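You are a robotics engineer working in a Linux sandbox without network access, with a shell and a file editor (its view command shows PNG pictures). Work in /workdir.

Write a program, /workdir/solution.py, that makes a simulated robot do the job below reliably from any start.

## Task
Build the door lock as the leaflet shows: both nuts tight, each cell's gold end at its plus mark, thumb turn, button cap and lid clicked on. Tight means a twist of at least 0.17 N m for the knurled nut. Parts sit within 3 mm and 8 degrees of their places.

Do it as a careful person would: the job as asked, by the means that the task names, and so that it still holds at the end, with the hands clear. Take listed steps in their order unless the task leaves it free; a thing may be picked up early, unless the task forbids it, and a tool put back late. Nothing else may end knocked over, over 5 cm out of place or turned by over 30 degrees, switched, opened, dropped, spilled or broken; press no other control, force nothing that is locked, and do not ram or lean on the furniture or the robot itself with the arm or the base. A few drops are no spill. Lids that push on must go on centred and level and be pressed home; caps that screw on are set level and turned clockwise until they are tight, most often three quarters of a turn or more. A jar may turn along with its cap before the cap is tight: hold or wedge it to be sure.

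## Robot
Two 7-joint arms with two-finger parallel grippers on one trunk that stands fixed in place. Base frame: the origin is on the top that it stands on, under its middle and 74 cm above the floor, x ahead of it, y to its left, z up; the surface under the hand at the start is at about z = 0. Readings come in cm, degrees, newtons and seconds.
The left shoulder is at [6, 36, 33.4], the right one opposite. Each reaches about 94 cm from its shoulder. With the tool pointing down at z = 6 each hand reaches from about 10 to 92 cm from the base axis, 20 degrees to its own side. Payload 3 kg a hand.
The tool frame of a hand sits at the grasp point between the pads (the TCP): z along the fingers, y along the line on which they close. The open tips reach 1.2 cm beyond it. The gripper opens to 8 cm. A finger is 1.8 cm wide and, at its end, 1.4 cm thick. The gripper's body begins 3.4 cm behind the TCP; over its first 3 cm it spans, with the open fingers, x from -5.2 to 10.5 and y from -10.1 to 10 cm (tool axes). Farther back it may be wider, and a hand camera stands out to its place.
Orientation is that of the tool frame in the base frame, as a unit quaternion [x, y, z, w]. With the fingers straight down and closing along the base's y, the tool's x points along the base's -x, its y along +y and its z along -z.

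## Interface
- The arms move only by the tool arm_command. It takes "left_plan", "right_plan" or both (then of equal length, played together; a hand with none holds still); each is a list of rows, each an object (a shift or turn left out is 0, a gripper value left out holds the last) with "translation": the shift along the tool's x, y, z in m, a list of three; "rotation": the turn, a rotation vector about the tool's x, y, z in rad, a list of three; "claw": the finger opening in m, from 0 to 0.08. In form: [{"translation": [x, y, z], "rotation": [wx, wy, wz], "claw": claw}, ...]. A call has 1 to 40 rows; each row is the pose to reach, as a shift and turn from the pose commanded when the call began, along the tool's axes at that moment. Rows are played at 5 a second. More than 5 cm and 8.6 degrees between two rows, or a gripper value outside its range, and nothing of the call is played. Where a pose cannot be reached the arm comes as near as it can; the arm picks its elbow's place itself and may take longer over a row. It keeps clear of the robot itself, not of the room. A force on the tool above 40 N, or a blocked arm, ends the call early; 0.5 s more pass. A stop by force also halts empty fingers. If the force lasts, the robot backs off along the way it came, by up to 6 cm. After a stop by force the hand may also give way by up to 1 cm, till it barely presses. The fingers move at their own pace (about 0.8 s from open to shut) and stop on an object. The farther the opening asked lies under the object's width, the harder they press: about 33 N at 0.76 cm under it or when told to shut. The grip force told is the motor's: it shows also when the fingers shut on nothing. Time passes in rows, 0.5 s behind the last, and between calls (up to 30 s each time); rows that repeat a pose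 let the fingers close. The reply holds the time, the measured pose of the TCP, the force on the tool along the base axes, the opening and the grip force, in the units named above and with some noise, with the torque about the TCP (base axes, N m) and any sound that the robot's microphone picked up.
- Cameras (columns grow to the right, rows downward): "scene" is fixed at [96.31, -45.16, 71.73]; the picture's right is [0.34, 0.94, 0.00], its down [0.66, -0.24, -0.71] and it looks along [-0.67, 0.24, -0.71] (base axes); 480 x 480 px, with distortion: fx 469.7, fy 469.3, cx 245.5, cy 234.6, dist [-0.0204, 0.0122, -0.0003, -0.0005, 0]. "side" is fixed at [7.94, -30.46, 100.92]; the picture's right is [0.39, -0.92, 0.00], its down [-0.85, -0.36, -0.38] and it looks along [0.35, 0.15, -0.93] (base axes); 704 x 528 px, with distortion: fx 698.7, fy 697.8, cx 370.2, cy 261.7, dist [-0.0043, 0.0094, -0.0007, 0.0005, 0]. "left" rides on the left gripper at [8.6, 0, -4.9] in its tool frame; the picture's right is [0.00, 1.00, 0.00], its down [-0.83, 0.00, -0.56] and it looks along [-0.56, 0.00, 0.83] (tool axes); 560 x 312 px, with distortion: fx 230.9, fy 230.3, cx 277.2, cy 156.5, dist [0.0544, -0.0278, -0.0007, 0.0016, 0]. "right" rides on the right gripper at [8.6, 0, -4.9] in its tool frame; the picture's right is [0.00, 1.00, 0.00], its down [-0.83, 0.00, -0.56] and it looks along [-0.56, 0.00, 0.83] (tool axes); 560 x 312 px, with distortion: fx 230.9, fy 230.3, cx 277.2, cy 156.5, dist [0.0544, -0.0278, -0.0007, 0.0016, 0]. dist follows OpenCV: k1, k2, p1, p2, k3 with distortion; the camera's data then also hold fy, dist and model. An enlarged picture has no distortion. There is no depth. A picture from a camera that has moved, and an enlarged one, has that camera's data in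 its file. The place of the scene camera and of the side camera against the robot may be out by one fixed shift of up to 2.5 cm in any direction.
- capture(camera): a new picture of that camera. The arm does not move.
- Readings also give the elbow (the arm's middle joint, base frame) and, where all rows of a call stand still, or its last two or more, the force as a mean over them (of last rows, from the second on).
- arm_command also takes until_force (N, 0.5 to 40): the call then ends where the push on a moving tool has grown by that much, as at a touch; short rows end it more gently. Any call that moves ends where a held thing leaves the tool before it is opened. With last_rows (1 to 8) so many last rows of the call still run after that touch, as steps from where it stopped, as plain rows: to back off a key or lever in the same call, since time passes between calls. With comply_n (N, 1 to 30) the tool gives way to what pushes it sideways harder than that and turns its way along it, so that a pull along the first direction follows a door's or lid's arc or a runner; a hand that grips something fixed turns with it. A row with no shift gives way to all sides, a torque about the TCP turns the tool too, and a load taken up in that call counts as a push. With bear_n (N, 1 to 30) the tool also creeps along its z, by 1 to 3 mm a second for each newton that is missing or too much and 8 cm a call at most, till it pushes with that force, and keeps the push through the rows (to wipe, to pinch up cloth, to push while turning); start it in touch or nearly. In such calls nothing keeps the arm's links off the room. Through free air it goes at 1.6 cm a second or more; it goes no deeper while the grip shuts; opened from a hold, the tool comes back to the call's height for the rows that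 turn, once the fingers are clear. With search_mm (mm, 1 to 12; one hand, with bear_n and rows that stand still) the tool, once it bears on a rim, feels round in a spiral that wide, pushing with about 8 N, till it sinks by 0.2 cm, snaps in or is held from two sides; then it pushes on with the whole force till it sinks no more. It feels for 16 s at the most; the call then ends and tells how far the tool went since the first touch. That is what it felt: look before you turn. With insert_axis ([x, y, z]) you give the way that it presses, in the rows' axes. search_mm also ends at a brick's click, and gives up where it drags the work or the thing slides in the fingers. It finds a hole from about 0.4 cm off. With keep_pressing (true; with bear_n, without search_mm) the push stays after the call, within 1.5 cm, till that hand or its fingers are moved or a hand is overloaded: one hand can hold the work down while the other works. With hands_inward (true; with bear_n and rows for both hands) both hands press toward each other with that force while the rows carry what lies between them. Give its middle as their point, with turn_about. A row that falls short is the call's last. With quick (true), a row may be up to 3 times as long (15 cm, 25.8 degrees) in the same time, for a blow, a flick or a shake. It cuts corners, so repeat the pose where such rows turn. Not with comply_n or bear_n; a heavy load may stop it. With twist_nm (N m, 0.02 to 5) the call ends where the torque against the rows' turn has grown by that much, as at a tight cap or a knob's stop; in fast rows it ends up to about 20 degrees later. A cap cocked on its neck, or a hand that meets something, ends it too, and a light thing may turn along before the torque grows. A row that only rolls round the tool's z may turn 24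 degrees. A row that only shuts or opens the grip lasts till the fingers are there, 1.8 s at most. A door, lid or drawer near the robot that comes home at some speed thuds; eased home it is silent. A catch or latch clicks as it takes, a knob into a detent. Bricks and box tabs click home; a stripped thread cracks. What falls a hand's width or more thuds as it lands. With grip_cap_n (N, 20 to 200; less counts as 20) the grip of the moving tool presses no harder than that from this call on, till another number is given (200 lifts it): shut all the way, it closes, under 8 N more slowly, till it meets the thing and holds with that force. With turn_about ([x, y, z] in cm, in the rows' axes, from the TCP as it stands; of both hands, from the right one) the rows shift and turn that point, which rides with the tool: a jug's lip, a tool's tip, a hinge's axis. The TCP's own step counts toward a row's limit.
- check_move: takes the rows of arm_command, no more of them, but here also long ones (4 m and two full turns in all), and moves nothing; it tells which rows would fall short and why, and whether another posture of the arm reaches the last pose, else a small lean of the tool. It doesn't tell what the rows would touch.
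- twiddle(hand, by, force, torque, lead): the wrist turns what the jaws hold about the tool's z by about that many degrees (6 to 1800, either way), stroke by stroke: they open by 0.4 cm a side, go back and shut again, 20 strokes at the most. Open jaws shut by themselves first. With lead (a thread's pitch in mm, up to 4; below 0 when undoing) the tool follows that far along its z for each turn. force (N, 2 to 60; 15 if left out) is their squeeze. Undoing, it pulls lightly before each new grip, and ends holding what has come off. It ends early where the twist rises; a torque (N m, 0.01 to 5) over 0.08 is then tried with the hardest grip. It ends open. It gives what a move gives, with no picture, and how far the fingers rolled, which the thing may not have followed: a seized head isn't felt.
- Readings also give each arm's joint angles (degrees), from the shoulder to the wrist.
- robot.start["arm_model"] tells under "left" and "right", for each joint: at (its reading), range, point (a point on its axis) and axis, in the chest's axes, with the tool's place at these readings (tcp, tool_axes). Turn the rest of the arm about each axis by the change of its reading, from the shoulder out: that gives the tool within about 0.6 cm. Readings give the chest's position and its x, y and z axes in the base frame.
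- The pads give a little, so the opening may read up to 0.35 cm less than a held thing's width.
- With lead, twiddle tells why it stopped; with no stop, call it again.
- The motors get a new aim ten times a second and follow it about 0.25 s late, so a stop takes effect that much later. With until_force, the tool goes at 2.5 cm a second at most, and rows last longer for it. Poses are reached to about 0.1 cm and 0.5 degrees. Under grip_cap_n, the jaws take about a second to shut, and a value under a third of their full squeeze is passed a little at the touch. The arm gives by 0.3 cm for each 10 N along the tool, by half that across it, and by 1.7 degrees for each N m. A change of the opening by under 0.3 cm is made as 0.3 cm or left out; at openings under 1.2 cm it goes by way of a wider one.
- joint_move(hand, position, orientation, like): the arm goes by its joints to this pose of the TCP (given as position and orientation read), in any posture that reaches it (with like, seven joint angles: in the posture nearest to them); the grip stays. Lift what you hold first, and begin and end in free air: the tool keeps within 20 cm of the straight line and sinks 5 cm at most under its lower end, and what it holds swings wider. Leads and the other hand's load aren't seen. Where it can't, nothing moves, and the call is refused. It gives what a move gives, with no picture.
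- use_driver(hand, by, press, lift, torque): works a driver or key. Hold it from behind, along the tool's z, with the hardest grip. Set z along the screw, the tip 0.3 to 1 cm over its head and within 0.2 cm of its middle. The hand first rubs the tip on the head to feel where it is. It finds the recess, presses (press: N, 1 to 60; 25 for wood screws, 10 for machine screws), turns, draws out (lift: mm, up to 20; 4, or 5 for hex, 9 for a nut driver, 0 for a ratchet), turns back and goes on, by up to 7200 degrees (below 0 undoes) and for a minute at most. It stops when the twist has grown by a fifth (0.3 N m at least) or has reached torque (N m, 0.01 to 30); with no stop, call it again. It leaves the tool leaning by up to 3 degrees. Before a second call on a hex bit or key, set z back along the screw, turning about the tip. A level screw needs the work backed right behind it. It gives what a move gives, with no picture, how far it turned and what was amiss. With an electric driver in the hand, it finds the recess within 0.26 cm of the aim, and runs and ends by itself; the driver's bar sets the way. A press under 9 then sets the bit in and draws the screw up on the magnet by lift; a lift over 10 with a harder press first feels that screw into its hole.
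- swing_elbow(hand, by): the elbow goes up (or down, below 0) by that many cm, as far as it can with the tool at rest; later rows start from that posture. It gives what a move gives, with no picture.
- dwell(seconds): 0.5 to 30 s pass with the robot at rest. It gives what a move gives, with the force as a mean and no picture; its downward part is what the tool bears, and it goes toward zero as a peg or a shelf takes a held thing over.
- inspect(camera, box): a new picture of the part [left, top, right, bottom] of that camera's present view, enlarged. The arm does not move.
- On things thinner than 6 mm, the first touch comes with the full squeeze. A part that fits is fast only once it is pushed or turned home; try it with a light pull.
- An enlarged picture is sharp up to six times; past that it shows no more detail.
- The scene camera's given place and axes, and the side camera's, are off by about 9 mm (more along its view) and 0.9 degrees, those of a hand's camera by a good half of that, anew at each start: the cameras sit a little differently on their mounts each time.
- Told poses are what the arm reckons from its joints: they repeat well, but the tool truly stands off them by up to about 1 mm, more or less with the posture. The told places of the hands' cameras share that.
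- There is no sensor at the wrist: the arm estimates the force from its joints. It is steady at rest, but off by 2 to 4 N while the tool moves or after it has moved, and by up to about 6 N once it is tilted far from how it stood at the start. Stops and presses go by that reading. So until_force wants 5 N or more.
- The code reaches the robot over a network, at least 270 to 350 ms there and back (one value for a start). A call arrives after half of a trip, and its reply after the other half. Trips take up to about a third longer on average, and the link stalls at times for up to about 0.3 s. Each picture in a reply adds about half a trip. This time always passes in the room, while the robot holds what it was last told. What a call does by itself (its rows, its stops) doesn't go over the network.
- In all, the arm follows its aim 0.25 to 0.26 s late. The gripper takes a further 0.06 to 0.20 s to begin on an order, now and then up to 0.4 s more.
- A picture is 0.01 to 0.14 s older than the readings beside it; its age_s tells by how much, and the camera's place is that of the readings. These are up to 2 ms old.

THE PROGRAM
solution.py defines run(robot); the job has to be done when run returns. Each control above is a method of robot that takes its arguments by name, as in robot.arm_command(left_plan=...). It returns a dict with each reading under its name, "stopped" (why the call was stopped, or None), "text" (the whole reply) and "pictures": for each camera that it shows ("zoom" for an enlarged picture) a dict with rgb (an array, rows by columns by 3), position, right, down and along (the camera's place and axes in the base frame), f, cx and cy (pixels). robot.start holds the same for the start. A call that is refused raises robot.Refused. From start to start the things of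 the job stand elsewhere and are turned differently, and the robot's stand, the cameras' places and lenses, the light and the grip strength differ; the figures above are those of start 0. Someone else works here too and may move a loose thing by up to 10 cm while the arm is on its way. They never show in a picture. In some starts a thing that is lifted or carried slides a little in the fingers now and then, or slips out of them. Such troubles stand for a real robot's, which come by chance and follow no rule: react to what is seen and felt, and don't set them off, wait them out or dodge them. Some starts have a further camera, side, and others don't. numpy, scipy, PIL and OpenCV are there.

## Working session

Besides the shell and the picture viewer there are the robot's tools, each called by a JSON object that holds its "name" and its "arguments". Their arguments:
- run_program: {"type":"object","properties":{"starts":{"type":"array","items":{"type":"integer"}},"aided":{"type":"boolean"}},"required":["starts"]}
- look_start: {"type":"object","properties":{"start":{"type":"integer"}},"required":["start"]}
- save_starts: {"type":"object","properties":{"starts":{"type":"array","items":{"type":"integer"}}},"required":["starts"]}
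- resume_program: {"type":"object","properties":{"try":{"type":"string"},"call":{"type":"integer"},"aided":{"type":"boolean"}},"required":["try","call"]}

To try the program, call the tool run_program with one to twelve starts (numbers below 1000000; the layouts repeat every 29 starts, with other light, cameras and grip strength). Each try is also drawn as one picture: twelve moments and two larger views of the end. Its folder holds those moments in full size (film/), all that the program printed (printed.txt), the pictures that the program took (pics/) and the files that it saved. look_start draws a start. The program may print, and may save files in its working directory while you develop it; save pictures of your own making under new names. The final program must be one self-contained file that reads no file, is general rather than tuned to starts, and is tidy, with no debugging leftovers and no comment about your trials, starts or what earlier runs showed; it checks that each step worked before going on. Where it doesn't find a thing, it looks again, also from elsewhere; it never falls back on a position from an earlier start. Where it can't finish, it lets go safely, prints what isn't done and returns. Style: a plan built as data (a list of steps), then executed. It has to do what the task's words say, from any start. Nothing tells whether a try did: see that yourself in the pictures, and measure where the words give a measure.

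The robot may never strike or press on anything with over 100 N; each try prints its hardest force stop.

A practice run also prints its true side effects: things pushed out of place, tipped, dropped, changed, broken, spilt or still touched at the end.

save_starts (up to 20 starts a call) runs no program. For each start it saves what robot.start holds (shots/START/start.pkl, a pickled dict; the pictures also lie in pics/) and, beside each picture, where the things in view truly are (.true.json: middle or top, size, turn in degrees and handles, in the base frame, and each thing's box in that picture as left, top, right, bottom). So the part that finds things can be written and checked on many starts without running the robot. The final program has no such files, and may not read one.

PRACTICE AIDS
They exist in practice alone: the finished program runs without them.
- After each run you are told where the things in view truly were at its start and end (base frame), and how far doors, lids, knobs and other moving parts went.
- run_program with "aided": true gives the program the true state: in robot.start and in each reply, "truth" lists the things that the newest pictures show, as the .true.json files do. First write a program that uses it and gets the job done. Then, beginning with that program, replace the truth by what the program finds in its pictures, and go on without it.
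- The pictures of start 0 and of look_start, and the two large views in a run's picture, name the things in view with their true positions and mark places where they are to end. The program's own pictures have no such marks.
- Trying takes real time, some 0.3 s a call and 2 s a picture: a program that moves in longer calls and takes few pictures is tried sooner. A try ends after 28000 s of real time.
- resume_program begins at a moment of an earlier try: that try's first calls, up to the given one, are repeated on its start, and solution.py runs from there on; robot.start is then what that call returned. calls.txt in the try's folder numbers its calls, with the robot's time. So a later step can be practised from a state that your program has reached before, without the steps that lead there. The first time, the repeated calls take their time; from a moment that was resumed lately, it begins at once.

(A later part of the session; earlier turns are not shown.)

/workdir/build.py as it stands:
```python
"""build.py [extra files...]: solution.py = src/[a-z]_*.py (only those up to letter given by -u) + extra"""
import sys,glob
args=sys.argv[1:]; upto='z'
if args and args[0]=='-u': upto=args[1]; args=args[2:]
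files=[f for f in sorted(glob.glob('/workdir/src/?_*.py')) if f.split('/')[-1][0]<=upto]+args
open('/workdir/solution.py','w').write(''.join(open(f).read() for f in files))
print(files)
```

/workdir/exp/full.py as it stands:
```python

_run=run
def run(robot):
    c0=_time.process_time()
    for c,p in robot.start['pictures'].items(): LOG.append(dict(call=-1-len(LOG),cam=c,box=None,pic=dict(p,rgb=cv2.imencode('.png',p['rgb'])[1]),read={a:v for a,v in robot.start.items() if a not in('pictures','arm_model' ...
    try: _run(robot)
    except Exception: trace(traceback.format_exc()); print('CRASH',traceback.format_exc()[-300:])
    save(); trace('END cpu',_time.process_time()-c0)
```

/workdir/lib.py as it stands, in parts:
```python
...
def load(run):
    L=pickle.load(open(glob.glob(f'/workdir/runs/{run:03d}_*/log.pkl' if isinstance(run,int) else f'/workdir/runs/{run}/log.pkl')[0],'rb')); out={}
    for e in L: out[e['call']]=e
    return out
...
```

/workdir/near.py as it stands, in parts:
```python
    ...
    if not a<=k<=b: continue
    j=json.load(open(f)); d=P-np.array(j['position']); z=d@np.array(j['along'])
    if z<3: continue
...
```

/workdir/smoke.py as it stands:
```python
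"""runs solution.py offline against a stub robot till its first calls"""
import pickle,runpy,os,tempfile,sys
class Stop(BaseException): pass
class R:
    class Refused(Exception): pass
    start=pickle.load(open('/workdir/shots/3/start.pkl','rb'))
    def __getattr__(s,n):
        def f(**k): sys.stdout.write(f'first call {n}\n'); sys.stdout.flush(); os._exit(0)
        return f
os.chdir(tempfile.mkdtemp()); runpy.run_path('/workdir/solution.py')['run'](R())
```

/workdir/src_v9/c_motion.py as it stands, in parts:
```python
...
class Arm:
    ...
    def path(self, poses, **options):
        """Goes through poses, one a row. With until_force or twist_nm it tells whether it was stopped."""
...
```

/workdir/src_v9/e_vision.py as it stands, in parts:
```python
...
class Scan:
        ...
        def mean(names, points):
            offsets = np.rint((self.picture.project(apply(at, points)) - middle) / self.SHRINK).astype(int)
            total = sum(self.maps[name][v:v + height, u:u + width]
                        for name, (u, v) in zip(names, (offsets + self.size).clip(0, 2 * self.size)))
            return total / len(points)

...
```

View /workdir/view/a.png

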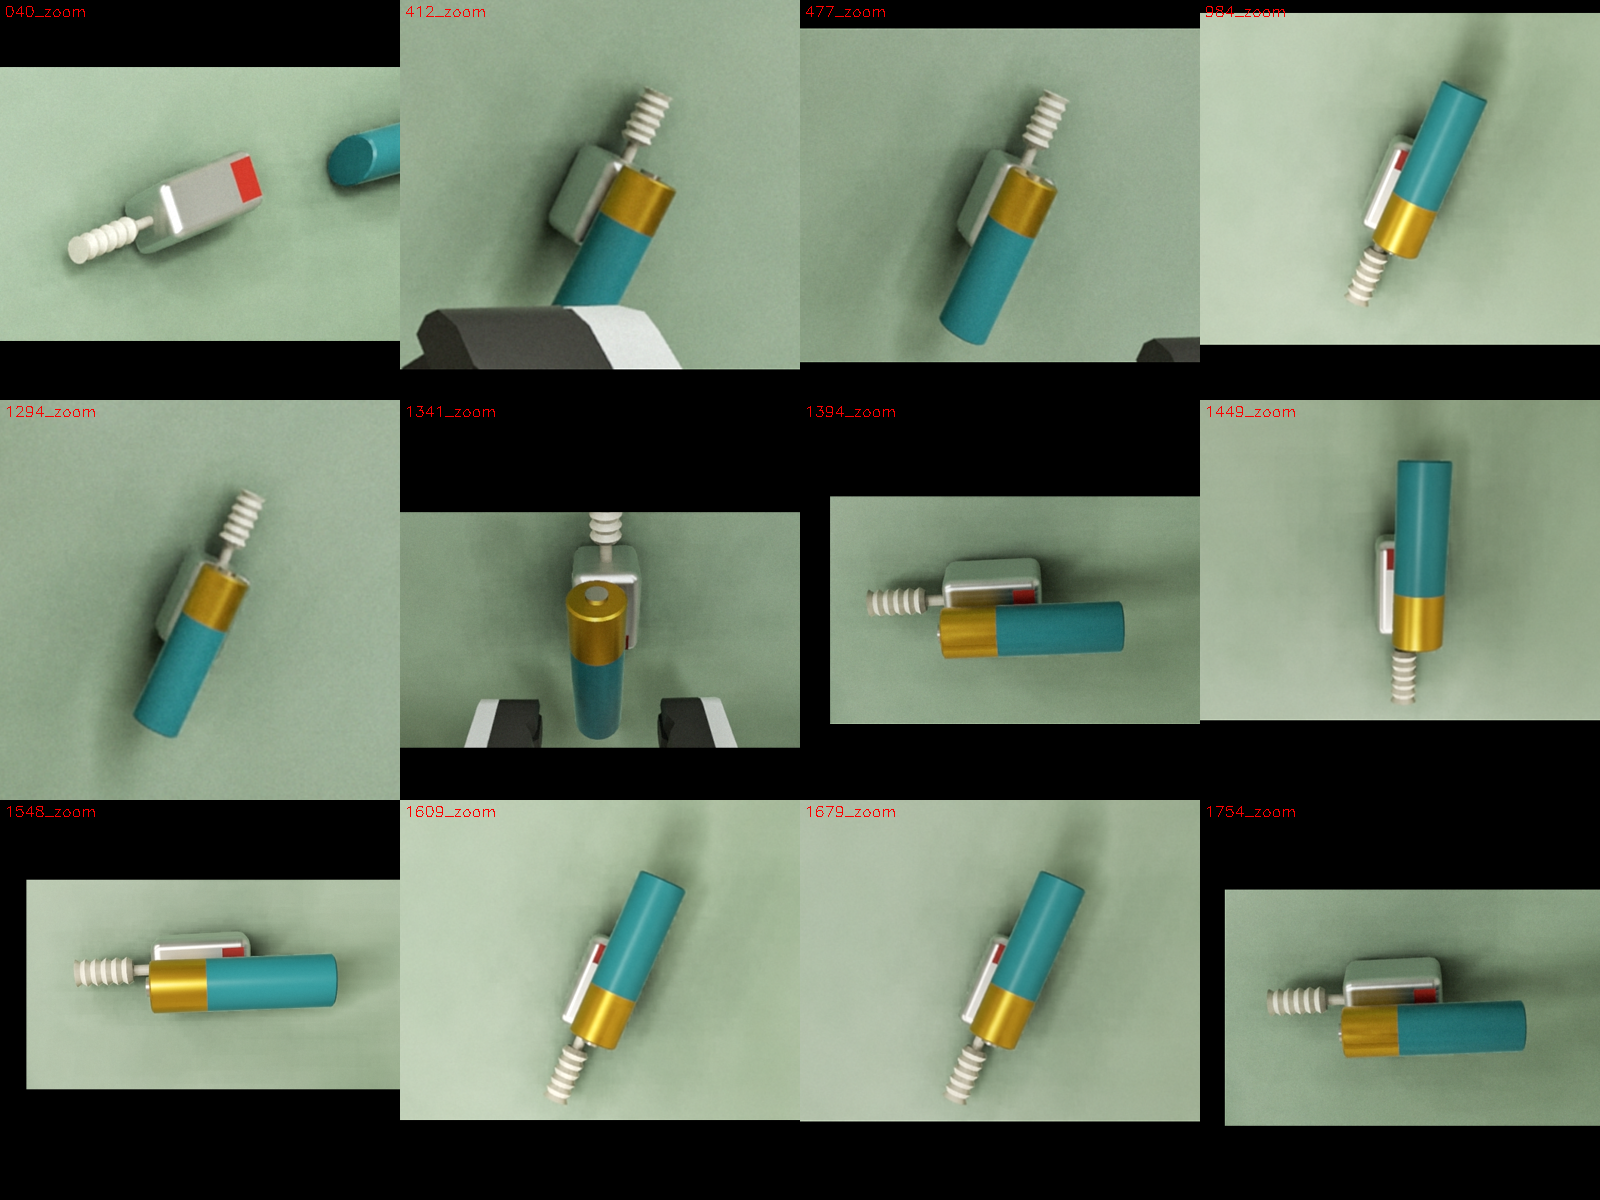

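```bash
cd /workdir && cat src/f_bench.py && cat mkresume.py && sed -n '385,480p' runs/049_start102/calls.txt | awk '{printf "%s:%s ",$1,$4}'; echo; cat runs/049_start102/printed.txt | head -5
```

```text
# ---------------------------------------------------------------- what lies where

@dataclass(eq=False)
class Thing:
    """A thing at its level pose. One that has `strayed` from where it first lay may lie in any way."""
    kind: Kind
    at: np.ndarray
    fitted: bool = False
    strayed: bool = False

    @property
    def fallen(self):
        return self.kind is not self.kind.part

    @property
    def perched(self):
        """Whether it rests on or against another thing, in a way of its own."""
        return self.kind not in self.kind.part.lies

    @property
    def solids(self):
        return placed(self.kind.solids, self.at)

    @property
    def points(self):
        return apply(self.at, self.kind.points)

    @property
    def middle(self):
        return apply(self.at, self.kind.middle)

    @property
    def xy(self):
        return self.at[:2, 3]

    def surround(self, margin):
        """Points that enclose all that the thing may take up, and a margin."""
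        points = np.vstack([apply(self.at @ doubt, self.kind.points) for doubt in self.kind.doubts])
        return (points[:, None] + circle(0, 0, 0, margin, 4)).reshape(-1, 3)


class Bench:
    """The things on the table, as last seen, the places from which things have gone, and points on what is `fixed`."""

    def __init__(self, things=()):
        self.things, self.gaps, self.fixed = list(things), [], np.zeros((0, 3))

    def forget(self, thing):
        self.things.remove(thing)
        self.gaps.append(thing.xy)

    def first(self, kind):
        return next((t for t in self.things if t.kind is kind), None)

    def loose(self, kind):
        return [t for t in self.things if t.kind.part is kind and not t.fitted]

    def lacks(self, kind):
        return PARTS.get(kind, 1) - sum(t.kind.part is kind for t in self.things)

    def has_room(self, thing):
        """Whether a thing could lie there without being inside another; a cell may lie on the rack."""
        top = apply(thing.at, np.vstack(list(probes(thing.kind)[0].values()))) * [1, 1, 0]
        others = [t for t in self.near(thing.xy, thing.kind.radius, [thing]) if {t.kind, thing.kind} != {CELL, RACK}]
        return not others or blocked(np.array([*thing.xy, 999]), top, [s for t in others for s in t.solids]).mean() < 0.2

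    def clearance(self, thing):
        """The gap between a thing and the others, as seen from above."""
        return cdist(thing.points[:, :2], self.skin(thing.xy, thing.kind.radius + 3, [thing])[:, :2]).min(initial=3)

    def ground(self, thing):
        """The height at which a loose thing lies: on the table, or a cell on the rack."""
        rack = self.first(RACK)
        on_rack = rack and thing.kind is CELL and np.all(np.abs(apply(inv(rack.at), thing.at[:3, 3])[:2]) < (7.4, 1.2))
        return 0.5 if on_rack else 0.0

    def stray(self, kind, at):
        """The thing that is seen at this pose: one that lies level on the table, or else one that is perched."""
        level = Thing(kind, pose(at[:3, 3], yaw_of(at)), strayed=True)
        if tilt_of(at) < 7 and abs(at[2, 3] - self.ground(level)) < 0.35:
            return level
        perched = kind.part.perched(at @ kind.rest)
        return Thing(perched, at @ kind.rest @ inv(perched.rest), strayed=True)

    def near(self, xy, reach, without=()):
        return [t for t in self.things if t not in without and norm(t.xy - xy[:2]) < reach + t.kind.radius]

    def solids(self, xy, reach, without=()):
        return [s for t in self.near(xy, reach, without) for s in t.solids]

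    def skin(self, xy, reach, without=()):
        fixed = self.fixed[norm(self.fixed[:, :2] - xy[:2]) < reach]
        return np.vstack([fixed, *(apply(t.at, t.kind.skin) for t in self.near(xy, reach, without))])
"""mkresume.py run:call[:nsteps[:x,y]] ...: solution.py goes on from those calls (hands free); the state is picked by time"""
from lib import *
import re,subprocess
ALL=[]; extra=[a for a in sys.argv[1:] if a.endswith('.py')]
for a in sys.argv[1:]:
    if a in extra: continue
    run,call,*rest=a.split(':'); call=int(call); n=int(rest[0]) if rest else 99
    L=load(run); e=L[max(c for c in L if c<=call)]; st=e['state']
    ALL.append(dict(t=e['read']['t'],things=[(a,T.tolist(),f,v) for a,T,f,v in st['things']],mount={h:m.tolist() for h,m in st['mount'].items()},tall=np.array(st['tall']).tolist(),call=call,n=n,gaps=[list(map(float,g.split(','))) for g in rest[1:]]))
    print(run,e['read']['t'],[(a,f) for a,T,f,v in st['things']])
open('exp/_state.py','w').write('\nALL='+repr(ALL)+'\nS0={}\n')
subprocess.run(['python','build.py','exp/dev.py','exp/_state.py','exp/resume.py',*extra,'exp/full.py'])
385:inspect 386:inspect 387:inspect 388:joint_move 389:joint_move 390:capture 391:inspect 392:inspect 393:inspect 394:inspect 395:inspect 396:inspect 397:inspect 398:inspect 399:inspect 400:joint_move 401:joint_move 402:capture 403:joint_move 404:joint_move 405:capture 406:inspect 407:inspect 408:inspect 409:inspect 410:inspect 411:inspect 412:joint_move 413:joint_move 414:joint_move 415:capture 416:inspect 417:inspect 418:inspect 419:inspect 420:inspect 421:inspect 422:joint_move 423:capture 424:inspect 425:inspect 426:inspect 427:inspect 428:inspect 429:inspect 430:inspect 431:joint_move 432:joint_move 433:capture 434:inspect 435:inspect 436:inspect 437:inspect 438:inspect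 439:inspect 440:inspect 441:inspect 442:joint_move 443:joint_move 444:capture 445:inspect 446:inspect 447:inspect 448:inspect 449:inspect 450:inspect 451:joint_move 452:joint_move 453:capture 454:inspect 455:inspect 456:inspect 457:inspect 458:inspect 459:inspect 460:inspect 461:joint_move 462:joint_move 463:joint_move 464:joint_move 465:joint_move 466:joint_move 467:capture 468:inspect 469:inspect 470:inspect 471:inspect 472:inspect 473:inspect 474:inspect 475:joint_move 476:joint_move 477:joint_move 478:joint_move 479:joint_move 480:capture 
Trouble with the cell: it is not under the hand.
Trouble with the cell: the right hand was stopped.
Trouble with the cell: it is not under the hand.
Trouble with the cell: it does not lie as it did.
Trouble with the cell: it does not lie as it did.
```

```bash
cd /workdir && cat src/g_carry.py
```

```text
# ---------------------------------------------------------------- choosing hand, grip and posture

@dataclass
class Reach:
    """How a hand comes down to a part that stands, or is to stand, at `part`, and how far it can roll there."""
    cost: float
    part: np.ndarray
    above: np.ndarray = None
    opening: float = 0.0
    roll: float = 0.0


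@dataclass(eq=False)
class Carry:
    """One way to take a thing up and set it down. `hold` is the tool's pose in the thing's frame.

    A hand that cannot come right over the thing comes down `side` off it, and a closing finger sweeps the thing in.
    With a `push`, the shut fingertips only shove the thing by that much.
    """
    cost: float
    hand: str
    thing: Thing
    hold: np.ndarray
    width: float
    take: Reach
    side: float = 0.0
    put: Reach = None
    push: np.ndarray = None
    direct: bool = False
    fast: bool = False
    rounds: int = 0
    clicks: int = 0
    turned: float = 0.0


def raised(T, height):
    """The tool drawn back to this height, along its own axis unless that is too flat."""
    back = -T[:3, 2]
    way = np.r_[back[:2] / max(back[2], norm(back[:2])), 1]
    return shift(*way * (height - T[2, 3])) @ T


def lowest(tool, boxes):
    return tool[2, 3] + np.minimum(boxes[:, 0] * tool[2, :3], boxes[:, 1] * tool[2, :3]).sum(1).min()


def hand_gap(tool, boxes, points):
    """The least gap between the hand's boxes and the points or the table."""
    local = apply(inv(tool), points)
    local = local[(np.abs(local) < 13).all(1)]
    out = np.maximum(boxes[:, None, 0] - local, local - boxes[:, None, 1])
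    return min((norm(out.clip(0)) + out.max(-1).clip(None, 0)).min(initial=9), 3 * lowest(tool, boxes))


def holding(grip, yaw, lean=0.0, back=0.0):
    """The tool's pose in the frame of a thing on the table: leant, set back, and raised till the tips clear the table."""
    tool = pose(grip.centre, yaw) @ shift(back) @ POINTING_DOWN @ turn(y=lean) @ shift(z=grip.depth - TIP)
    return shift(z=max(0, 0.22 - lowest(tool, hand_boxes(grip.width + 1.8)[3:]))) @ tool


@cache
def holds(kind, grip, lean, back):
    """The tool's poses for a grip and slant in which the pads still meet the full width, and the hand meets nothing else."""
    def span(tool):
        x, y, z = apply(inv(tool), kind.skin).T
        between_pads = y[(np.abs(x) < 0.8) & (z < TIP - 0.2)]
        return np.ptp(between_pads) if len(between_pads) else 0

    found = []
    for yaw in (yaw for yaw in grip.yaws if yaw < kind.period):
        tools = (shift(z=up) @ holding(grip, yaw, lean, back) for up in np.arange(0, 0.8, 0.1))
        tool = next((tool for tool in tools if hand_gap(tool, hand_boxes(grip.width + 0.7), kind.skin) > 0.1), None)
        if tool is not None and span(tool) > max(span(holding(grip, yaw)) - 0.05, grip.width - 0.4):
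            found.append(tool)
    return found


# Ways to come at a thing, the plainest first: lean, set back, and the share of the spare opening that is swept.
SLANTS = ((0, 0, 0), (15, 0, 0), (0, 0.45, 0), (15, 0.45, 0), (25, 0, 0), (25, 0.6, 0), (35, 0, 0), (35, 0.5, 0), (25, 1.2, 0),
          (45, 0, 0), (45, 0.5, 0), (0, 0, 1), (15, 0, 1), (25, 0, 1), (53, 0, 0), (53, 0.5, 0), (35, 0, 1), (45, 0, 1))
TIPPING_SLANTS = ((0, 0, 0), *((lean, back * np.sign(lean), 0) for lean in (-32, -24, -15, 15, 30, 40) for back in (0, -0.4)))


def either_way(lean, back, sweep):
    return sorted({(way * lean, way * back, side) for way in (1, -1) for side in (sweep, -sweep)})


def best_by_hand(carries, count):
    """So many of the best Carries of each hand, the best first."""
    ranked = sorted(carries, key=lambda carry: carry.cost)
    return [carry for k, carry in enumerate(ranked) if sum(other.hand == carry.hand for other in ranked[:k]) < count]


def tipped(kind, hold, width):
    """The cost of the best pose over the origin in which to let a fallen thing go so that it comes upright, and that pose."""
    options = []
    for lean in range(-32, 65, 4):
        tool = tool_at((0, 0, 0), 0, lean)
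        at = tool @ inv(hold)
        bottom = apply(at, kind.points)[:, 2].min()
        height = max(-bottom, 0.3 - lowest(tool, hand_boxes(width + 1)))
        weight = apply(at, kind.middle)[2] + height
        fall = 4 * (bottom + height) + 2 * weight + 4 * max(0, weight - 1.7)
        options.append((tilt_of(at @ kind.rest) / 3 + fall + abs(lean) / 20, shift(*-at[:2, 3], height) @ at))
    return min(options, key=lambda option: option[0])


@cache
def tipping_ways(kind):
    """The grips and slants that let a fallen kind be tipped about as well as can be, and the cost that they keep under."""
    costs = [(tipped(kind, hold, grip.width)[0], grip, slant)
             for grip, slant in itertools.product(kind.grips, TIPPING_SLANTS) for hold in holds(kind, grip, *slant[:2])]
    limit = max(14, 2 + min((cost for cost, *_ in costs), default=0))
    return list(dict.fromkeys((grip, slant) for cost, grip, slant in costs if cost < limit)), limit


class Planner:
    """Finds Carries. `failed` holds the hands and tool poses that have not worked, each with a cost for trying it again."""

    def __init__(self, room, bench):
        self.room, self.bench = room, bench
        self.failed = []

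    def shun(self, carry, cost):
        """Makes later plans differ from one that did not work."""
        self.failed.append((carry.hand, carry.take.part @ carry.hold @ shift(y=carry.side), cost))
        if carry.put:
            self.failed.append((carry.hand, carry.put.part @ carry.hold, 4))

    def reluctance(self, hand, tool):
        return sum(cost for other, T, cost in self.failed
                   if other == hand and norm(untwist(inv(T) @ tool) * [8, 8, 8, 1, 1, 1]) < 25)

    def descent(self, hand, tool, height):
        """The cost of the best way straight down to a tool pose, and the postures at its start and end."""
        best = np.inf, None, None
        if len(self.room.choices(hand, tool)[0]):
            choices, costs = self.room.choices(hand, raised(tool, height))
            for q, cost in zip(choices[:18:3], costs[:18:3]):
                if cost < best[0] - 1:
                    way = follow(hand, q, tool, 3)
                    best = min(best, (self.room.strain(hand, way).max(), q, way[-1]), key=lambda option: option[0])
        return best

    def free_roll(self, hand, q, tool, boxes, points):
        """How far the hand can roll on from a posture, in steps of ROUND."""
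        angles = np.arange(0, 151, ROUND)
        strains = self.room.strain(hand, q + np.outer(angles, np.eye(7)[6]))
        free = [strain < np.inf and hand_gap(tool @ turn(z=a), boxes, points) > 0.1 for a, strain in zip(angles, strains)]
        return ROUND * ((free + [False]).index(False) - 1)

    def reach(self, hand, thing, at, hold, width, spares, sink=0.0, side=0.0):
        """The best Reach to a thing at a pose, among the turns in which the thing looks the same.

        A thing that is to `sink` on a thread needs room for the hand to roll, down to that depth.
        """
        points = self.bench.skin(at[:3, 3], 12 + abs(side), [thing])
        swept, hold = apply(hold @ shift(y=side) @ inv(hold), thing.kind.skin), hold @ shift(y=side)
        best = Reach(np.inf, at)
        for yaw in np.arange(0, 360, thing.kind.period if tilt_of(at) < 3 else 360):
            part = at @ pose(yaw=yaw)
            if side and cdist(apply(part, swept[::3]), points).min(initial=1) < 0.3:
                continue
            gaps = [hand_gap(part @ hold, hand_boxes(width + spare, width), points) for spare in spares]
            spare, gap = next(((s, g) for s, g in zip(spares, gaps) if g > 0.4), (spares[-1], gaps[-1]))
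            crowding = 0.6 / gap + (spare < spares[0]) if gap > 0.03 else np.inf
            crowding += self.reluctance(hand, part @ hold)
            if crowding + 2 < best.cost:
                (cost, above, down), roll = self.descent(hand, part @ hold, thing.kind.lift + 2 * abs((part @ hold)[2, 0])), 0
                if sink and cost + crowding < best.cost:
                    roll = self.free_roll(hand, down, shift(z=-sink) @ part @ hold, hand_boxes(width + spare), points)
                    cost += 500 / roll - 3 if roll > 40 else np.inf
                if cost + crowding < best.cost:
                    best = Reach(cost + crowding, part, above, width + spare, roll)
        return best

    def takes(self, thing, at, grips, slants, hands=HANDS):
        """Every way to take a thing up from a pose, as Carry with no place to go."""
        found = []
        for grip, (lean, back, sweep), hand in itertools.product(grips, slants, hands):
            side = sweep * (3.5 - grip.width / 2)
            for hold in holds(thing.kind, grip, lean, back):
                take = self.reach(hand, thing, at, hold, grip.width, (8 - grip.width,) if side else (1.8, 1.2, 0.7), side=side)
                if take.cost < np.inf:
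                    extra = abs(lean) / 8 + 2 * abs(back) + abs(side) + 2 * (grip is not thing.kind.grips[0])
                    found.append(Carry(take.cost + extra, hand, thing, hold, grip.width, take, side))
        return sorted(found, key=lambda carry: carry.cost)

    def deliver(self, takes, goal, sink=0.0):
        """The best of these ways to take a thing that also sets it down at the goal."""
        best = None
        for take in takes:
            if best is None or take.cost + 2 < best.cost:
                put = self.reach(take.hand, take.thing, goal, take.hold, take.width, (0.9, 0.5), sink)
                if take.cost + put.cost < (np.inf if best is None else best.cost):
                    best = replace(take, cost=take.cost + put.cost, put=put)
        return best

    def fitting(self, step, seat):
        """The hands, grips and slants with which a part can be brought to its seat; the hand leans only where it must."""
        thing = Thing(step.kind, seat)
        for leans in [(0,)] if step.finish else [(0,), (15, -15)]:
            ways = [(hand, grip, (lean, 0, 0)) for hand in HANDS for grip in thing.kind.grips for lean in leans if grip.fits
                    and any(self.reach(hand, thing, seat, hold, grip.width, (0.5,), step.sink).cost < np.inf
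                            for hold in holds(thing.kind, grip, lean, 0))]
            if ways:
                return ways
        return []

    def direct(self, step, thing, at, seat, ways):
        """A Carry from a pose straight to the seat."""
        takes = [take for hand, grip, slant in ways for take in self.takes(thing, at, [grip], [slant], [hand])]
        carry = self.deliver(sorted(takes, key=lambda carry: carry.cost), seat, step.sink)
        return carry and replace(carry, direct=True)

    def shut_in(self, step, earlier):
        """The loose parts for a step that no hand could take with ease once the earlier steps are done."""
        base = self.bench.first(BASE)
        grown = Planner(self.room, Bench([base, *(Thing(done.kind, base.at @ done.seat) for done in earlier)]))
        return [thing for thing in self.bench.loose(step.kind) if not thing.fallen
                and not any(grown.takes(thing, thing.at, thing.kind.grips, either_way(*slant)) for slant in SLANTS[:4])]

    def free_spots(self, thing, margin=2):
        """Clear places on the table near the base, the best for both hands first."""
        base = self.bench.first(BASE).at
        spots = apply(base, list(itertools.product(range(-42, 43, 3), range(-15, 19, 3), [0])))
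        others = self.bench.skin(base[:3, 3], 70, [thing])
        clear = np.minimum(cdist(spots[:, :2], others[::3, :2]).min(1), spots[:, 0] - 18) - thing.kind.radius
        awkward = sum(np.abs(norm((spots - s)[:, :2]) - 50) for s in SHOULDER.values()) / 6 - np.minimum(clear, 6)
        chosen = []
        for k in np.argsort(awkward):
            if clear[k] > margin and all(norm(spots[k] - spot) > 7 for spot in chosen):
                chosen.append(spots[k])
        return chosen

    def relay(self, thing, onward):
        """A Carry to a free place from which the thing can be taken further; `onward` gives a Carry from a pose, if any."""
        found, turned = [], yaw_of(self.bench.first(BASE).at)
        for slant in SLANTS:
            found += self.takes(thing, thing.at, thing.kind.grips, either_way(*slant))
            takes, best = best_by_hand(found, 4), None
            if takes and takes[0].cost > 11 + slant[0] / 5 and slant != SLANTS[-1]:
                continue
            for count, spot in enumerate(self.free_spots(thing)[:12] if takes else []):
                for there in (pose(spot, turned + yaw) for yaw in np.arange(0, thing.kind.period, 45)):
                    first = self.deliver(takes, there)
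                    if first and (best is None or first.cost + 6 < best.cost):
                        second = onward(there)
                        if second and (best is None or first.cost + second.take.cost < best.cost):
                            best = replace(first, cost=first.cost + second.take.cost)
                if best and best.cost < 16 + 3 * count:
                    break
            if best:
                return best
            found = [take for take in found if take not in takes]
        return None

    def tipping(self, thing, at):
        """The ways to take a fallen thing from a pose so that it can be tipped well, each with its pose for letting go."""
        ways, limit = tipping_ways(thing.kind)
        options = [(take, *tipped(thing.kind, take.hold, take.width))
                   for grip, slant in ways for take in self.takes(thing, at, [grip], [slant])]
        return [(take, over) for take, cost, over in sorted(options, key=lambda option: option[0].cost / 3 + option[1])
                if cost < limit]

    def righting(self, thing):
        """A Carry to a free place that turns a fallen thing as far toward upright as the table lets the hand lean."""
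        spots = self.free_spots(thing, 5)[:8] or self.free_spots(thing)[:8]
        for take, over in self.tipping(thing, thing.at)[:12]:
            carries = list(filter(None, (self.deliver([take], pose(spot, yaw) @ over)
                                         for spot in spots for yaw in range(0, 360, 45))))
            if carries:
                return min(carries, key=lambda carry: carry.cost)
        return None

    def clearing(self, thing):
        """A Carry that takes a thing from an awkward place to a free one, by any grip that holds it."""
        takes = []
        for slant in SLANTS:
            takes += self.takes(thing, thing.at, thing.kind.grips, either_way(*slant))
            if any(take.cost < 13 + slant[0] / 5 for take in takes) or slant == SLANTS[-1]:
                carry = next(filter(None, map(self.aside, best_by_hand(takes, 2))), None)
                if carry:
                    return carry
        return None

    def aside(self, carry):
        """The same Carry, to a free place on the table."""
        thing = carry.thing
        places = (pose(spot, yaw) for margin in (2, 0.5) for spot in self.free_spots(thing, margin)
                  for yaw in np.arange(0, thing.kind.period, 90))
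        return next(filter(None, (self.deliver([carry], place) for place in places)), None)

    def pushes(self, thing, way):
        """The pushes (cost, tool's pose, shift) with which the shut fingertips can move a thing at this angle to the base's x."""
        skin, boxes = apply(thing.at, thing.kind.skin), hand_boxes(0)
        solids = [*self.bench.solids(thing.xy, thing.kind.radius + 3, [thing]), *self.room.tall]
        points = self.bench.skin(thing.xy, thing.kind.radius + 14, [thing])
        ahead = pose((*thing.middle[:2], 0), yaw_of(self.bench.first(BASE).at) + way)
        forward, (x, y, z) = ahead[:3, 0], apply(inv(ahead), skin).T
        jam = sum(np.mean(depth_in(skin + distance * forward + [0, 0, 0.1], solids) > 0.1) for distance in (0.5, 1, 2))
        high = np.vstack([points, *(solid.skin(1) for solid in self.room.tall)])
        hemmed = np.max(high[:, 2] / 2 - norm((high - thing.middle - 3 * forward)[:, :2]), initial=-3)
        for across, lean, side, depth in itertools.product(range(0, 360, 90), (0, -27, 40), 0.8 * np.arange(-2, 3), (0.9, 0.45)):
            behind = x[(z > z.max() - depth) & (np.abs(y - side) < 1.2)].min(initial=9) - (1.6 if across % 180 else 1.1)
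            tool = ahead @ tool_at((behind, side, max(z.max() - depth, 0.25 + abs(lean) / 65)), across, lean) @ shift(z=-TIP)
            if behind < 0 and hand_gap(tool, boxes, skin) > 0:
                touches = (k for k in np.arange(0, 3.1, 0.5) if hand_gap(shift(*k * forward) @ tool, boxes, points) < 0.05)
                length = next(touches, 3.5) - 0.5
                if length > 0.8:
                    yield 60 * jam + 3 * (hemmed + 3 - length + abs(side) - depth) + abs(lean) / 8, tool, length * forward

    def nudging(self, thing):
        """A push with the shut fingertips that moves a thing which is hard to take toward free room."""
        best = None
        for cost, tool, push in sorted((option for way in range(0, 360, 30) for option in self.pushes(thing, way)),
                                       key=lambda option: option[0]):
            for hand in HANDS if best is None or cost + 3 < best.cost else ():
                strain, above, _ = self.descent(hand, tool, thing.kind.lift)
                take = Reach(strain + self.reluctance(hand, tool), thing.at, above)
                if cost + take.cost < (np.inf if best is None else best.cost):
                    best = Carry(cost + take.cost, hand, thing, inv(thing.at) @ tool, 0.0, take, push=push)
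        return best

    def carries(self, step, things, early):
        """The Carries, or None, that bring one of these things nearer to being fitted, the most direct first.

        A thing is not brought to its seat if it is too `early`.
        """
        seat = self.bench.first(BASE).at @ step.seat @ shift(z=step.stop)
        ways = self.fitting(step, seat)
        direct = (self.direct(step, thing, thing.at, seat, ways) for thing in things if not (early or thing.fallen))
        yield min(filter(None, direct), key=lambda carry: carry.cost, default=None)
        for thing in sorted(things, key=lambda thing: thing.fallen):
            if not thing.fallen:
                yield self.relay(thing, lambda there: self.direct(step, thing, there, seat, ways))
            elif not thing.perched:
                yield self.righting(thing)
                yield self.relay(thing, lambda there: next((take for take, _ in self.tipping(thing, there)), None))
            if thing.fallen:
                yield self.clearing(thing)

    def best(self, step, things, early=False):
        """The most direct Carry that has a fair chance, daring more where there is none; else a nudge or the least bad."""
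        found = []
        for self.room.daring in (0.0, 0.8, 1.6) if things else ():
            for carry in filter(None, self.carries(step, things, early)):
                if carry.take.cost < 25:
                    return carry
                found.append(carry)
        found += filter(None, (self.nudging(thing) for thing in things if not early))
        return min(found, key=lambda carry: carry.take.cost + 20 * (carry.push is not None), default=None)
```

```bash
cd /workdir && cat > polar.py <<'EOF'
"""polar.py run:x:y ...: from each run's own pictures, the empty holder and the last view of it with four cells, laid flat"""
import sys,glob,json,os,cv2,numpy as np
rows=[]
for a in sys.argv[1:]:
    run,x,y,yaw=a.split(':'); c,s=np.cos(np.radians(float(yaw))),np.sin(np.radians(float(yaw)))
    N=300; g=(np.arange(N)-N/2)/N*11.5; U,V=np.meshgrid(g,g)
    P=np.stack([float(x)+c*U+s*V,float(y)+s*U-c*V,0*U+2.3],-1); views=[]
    for f in sorted(glob.glob(f'runs/{run}/pics/*_zoom.json'),key=lambda f:int(os.path.basename(f).split('_')[0])):
        j=json.load(open(f)); d=P-np.array(j['position']); z=d@np.array(j['along'])
        if z.min()<3 or j['f']/z.mean()<14: continue
        u=j['cx']+j['f']*(d@np.array(j['right']))/z; v=j['cy']+j['f']*(d@np.array(j['down']))/z
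        h,w=2*j['cy'],2*j['cx']
        im=cv2.imread(f[:-5]+'.png'); h,w=im.shape[:2]
        if ((u>0)&(u<w)&(v>0)&(v<h))[30:-30,30:-30].mean()<0.9: continue
        o=cv2.remap(im,u.astype('f4'),v.astype('f4'),cv2.INTER_CUBIC); b,gr,r=o[70:-70,50:-50].astype(float).transpose(2,0,1)+1
        teal=((b/r>1.5)&(gr/r>1.5)&(gr>25)).mean(); views.append((teal,os.path.basename(f)[:-10],o))
    best=max(t for t,*_ in views); full=[v for v in views if v[0]>0.88*best][-1]; pair=[views[0],full]
    for t,n,o in pair: cv2.putText(o,run[4:]+' '+n,(4,14),0,.5,(0,0,255),1)
    rows.append(np.hstack([p[2] for p in pair]))
while len(rows)%3: rows.append(0*rows[0])
cv2.imwrite('view/a.png',np.vstack([np.hstack(rows[i:i+3]) for i in range(0,len(rows),3)]))
EOF
python polar.py 049_start10{0,1,4,6,7,8}:26.9:-12:-45 049_start11{0,1}:26.9:-12:-45 049_start105:44.5:29.7:-135 049_start109:25.5:-12.5:-90
python - <<'EOF'
import cv2,glob,numpy as np
ims=[]
for r in sorted(glob.glob('/workdir/runs/049_*')):
    if '102' in r: continue
    im=cv2.imread(sorted(glob.glob(r+'/film/*.png'))[-1]); cv2.putText(im,r[-8:],(4,16),0,.6,(0,0,255),2); ims.append(cv2.resize(im,(400,400),interpolation=cv2.INTER_AREA))
while len(ims)%4: ims.append(0*ims[0])
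cv2.imwrite('/workdir/view/b.png',np.vstack([np.hstack(ims[i:i+4]) for i in range(0,len(ims),4)]))
EOF
```

```text
(no output)
```

View /workdir/view/a.png

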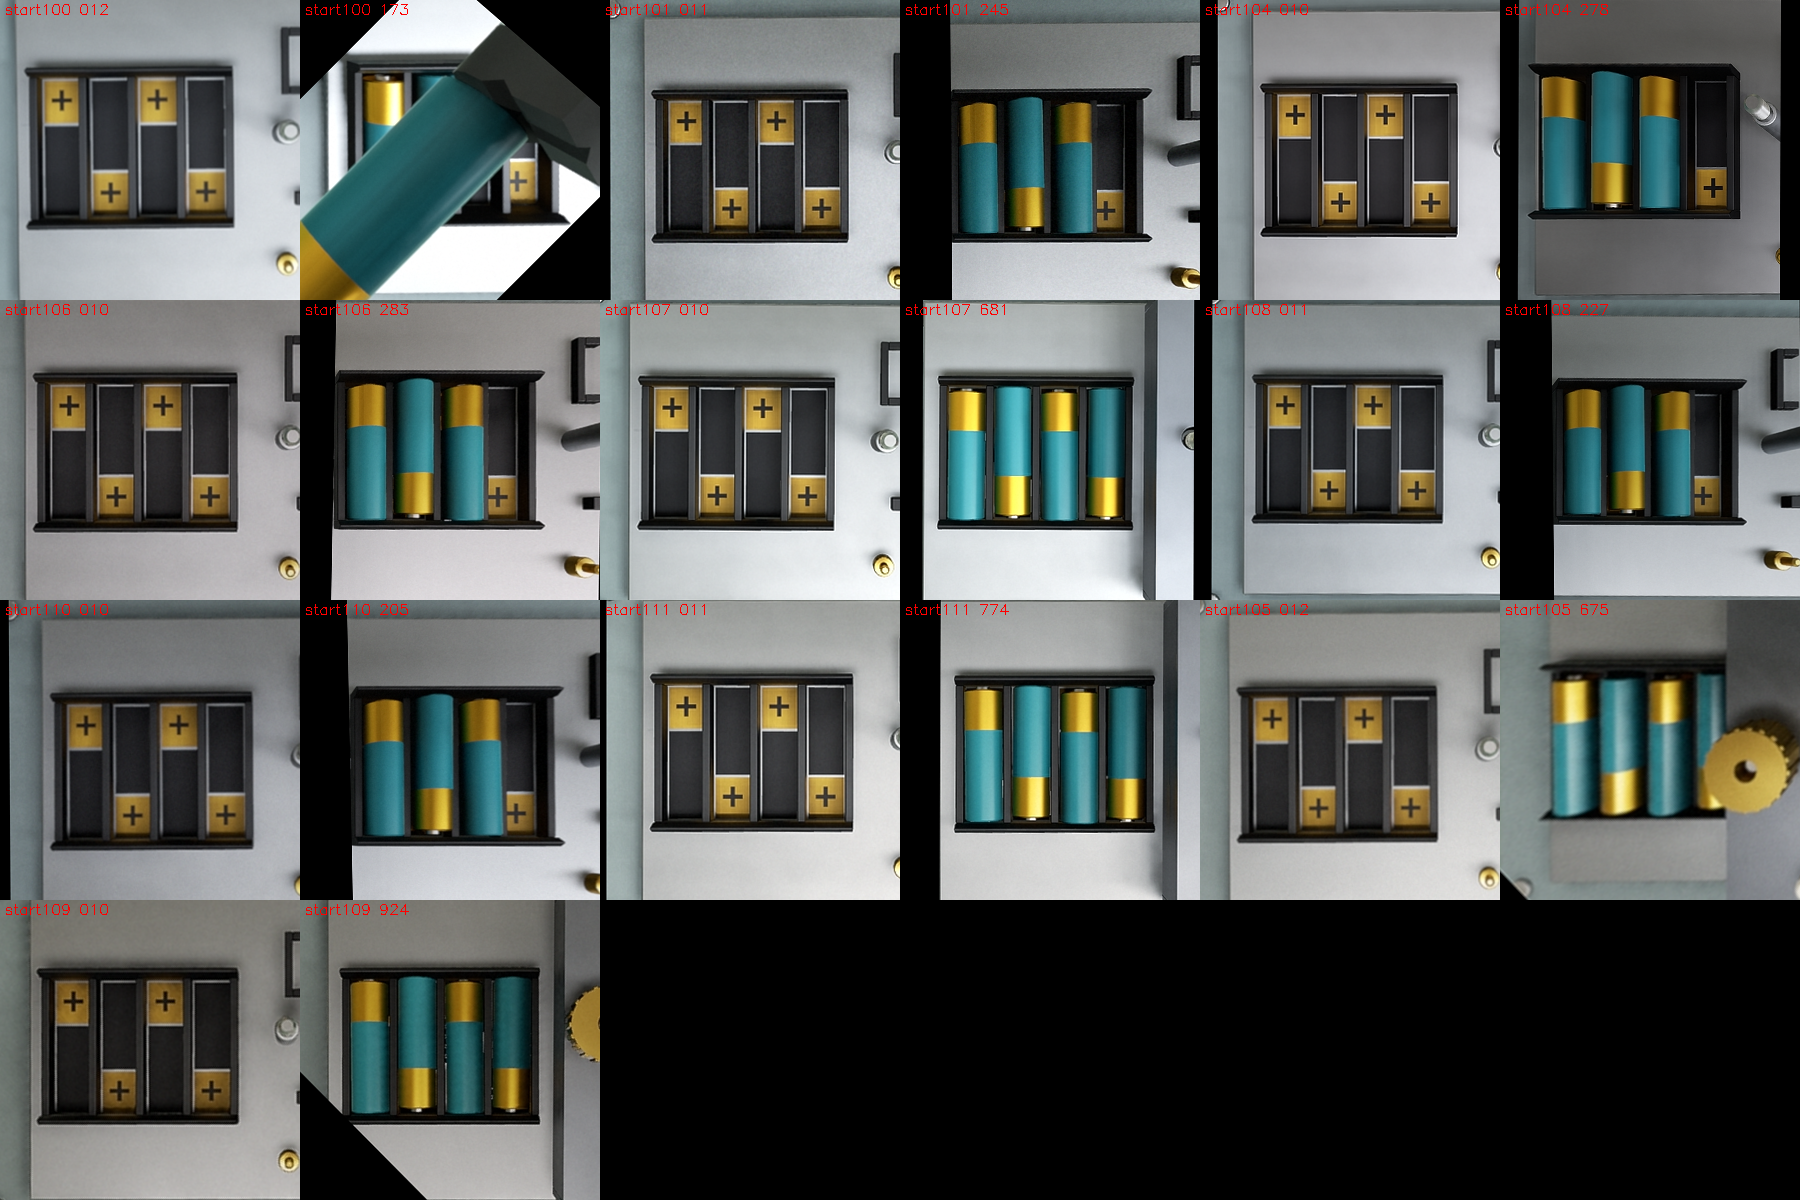

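View /workdir/view/b.png

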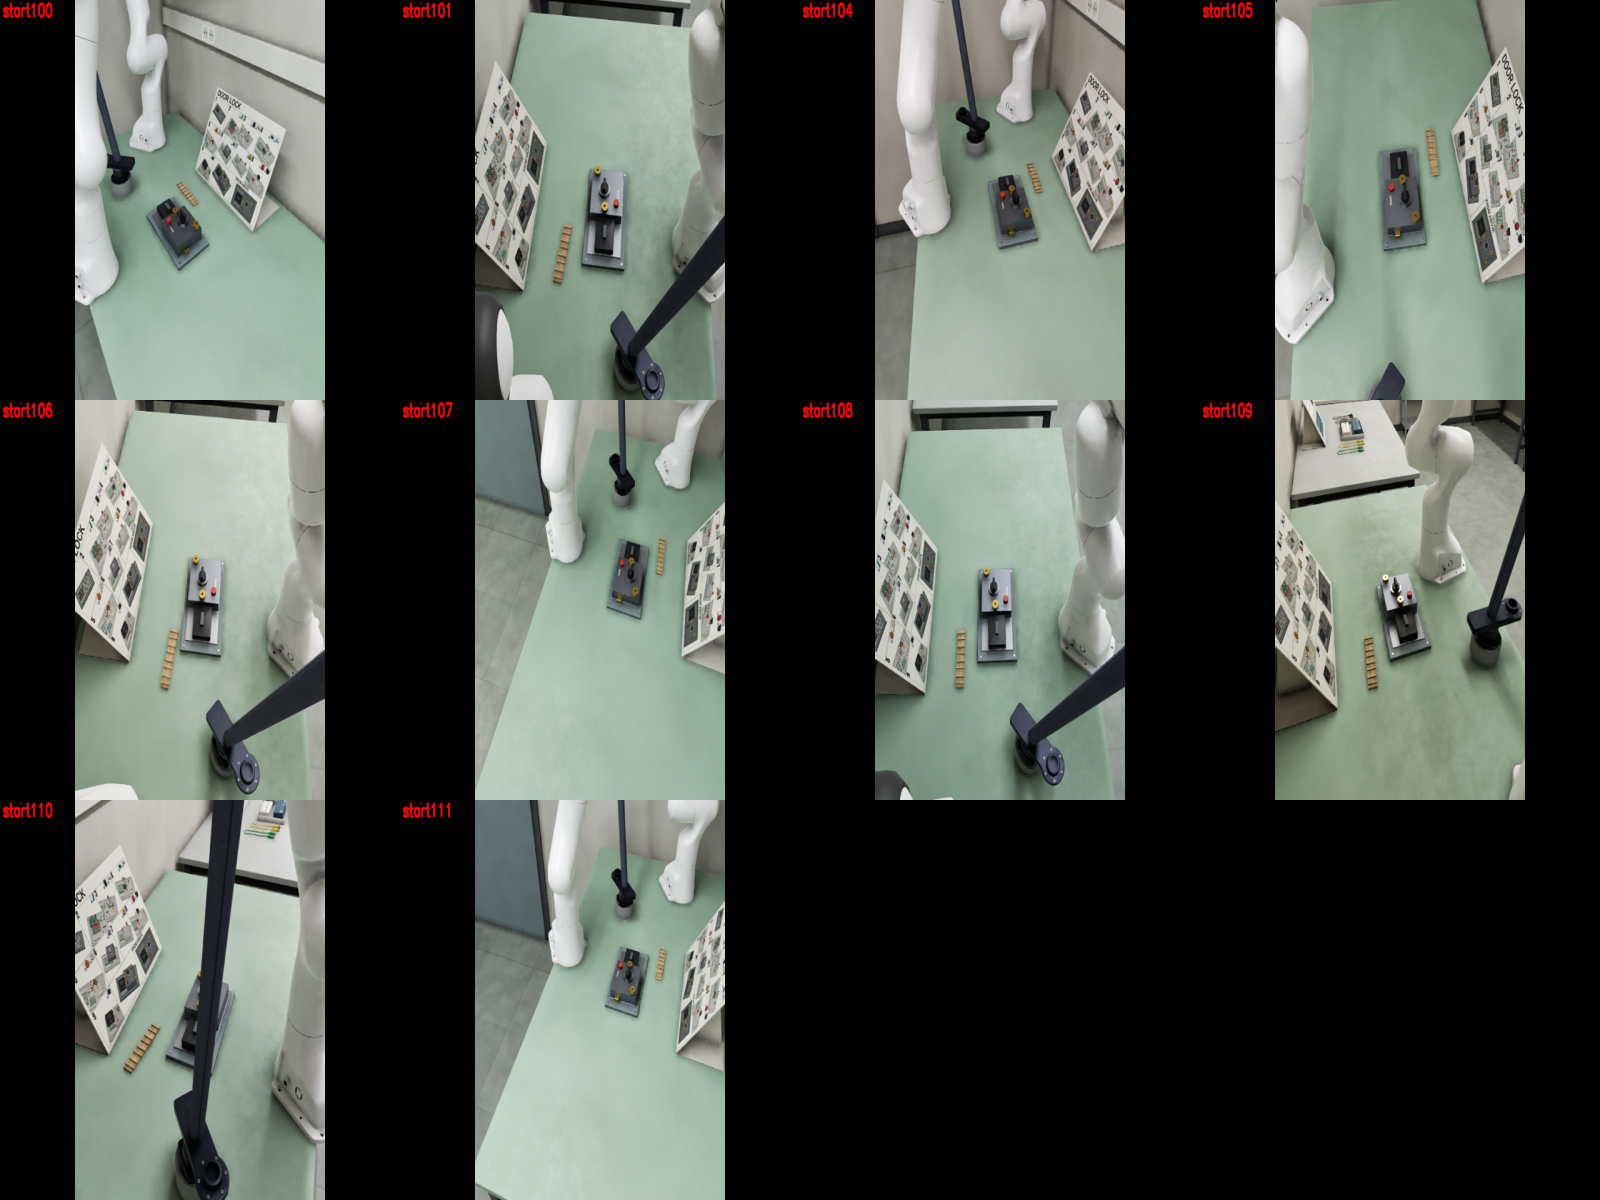

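```bash
cd /workdir && python - <<'EOF'
s=open('polar.py').read()
s=s.replace("[30:-30,30:-30].mean()<0.9","[80:-80,140:-60].mean()<0.9").replace("o[70:-70,50:-50]","o[85:-85,190:225]")
s=s.replace("full=[v for v in views if v[0]>0.88*best][-1]; pair=[views[0],full]","full=[v for v in views if 0.5<v[0]<0.9][-1]; pair=[views[0],full]")
open('polar.py','w').write(s)
EOF
python polar.py 049_start10{0,1,4,6,8}:26.9:-12:-45 049_start110:26.9:-12:-45; python build.py exp/dev.py exp/full.py && python smoke.py
```

```text
['/workdir/src/a_geom.py', '/workdir/src/b_arm.py', '/workdir/src/c_motion.py', '/workdir/src/d_shapes.py', '/workdir/src/e_vision.py', '/workdir/src/f_bench.py', '/workdir/src/g_carry.py', '/workdir/src/h_look.py', '/workdir/src/i_steps.py', '/workdir/src/j_work.py', 'exp/dev.py', 'exp/full.py']
first call joint_move
```

View /workdir/view/a.png

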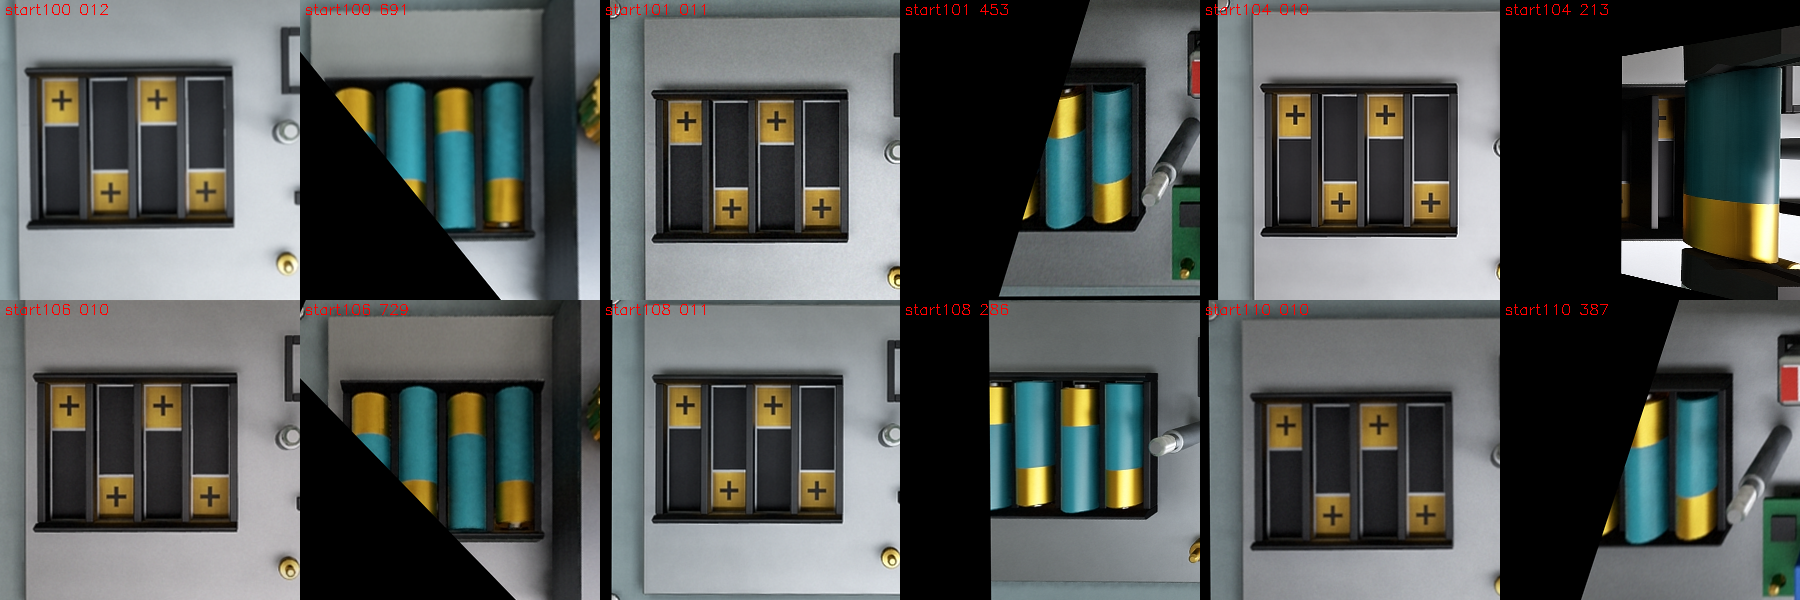

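```bash
cd /workdir && python near.py 049_start104 27.5 -12.7 2.3 279 700 4 14
```

```text
5
```

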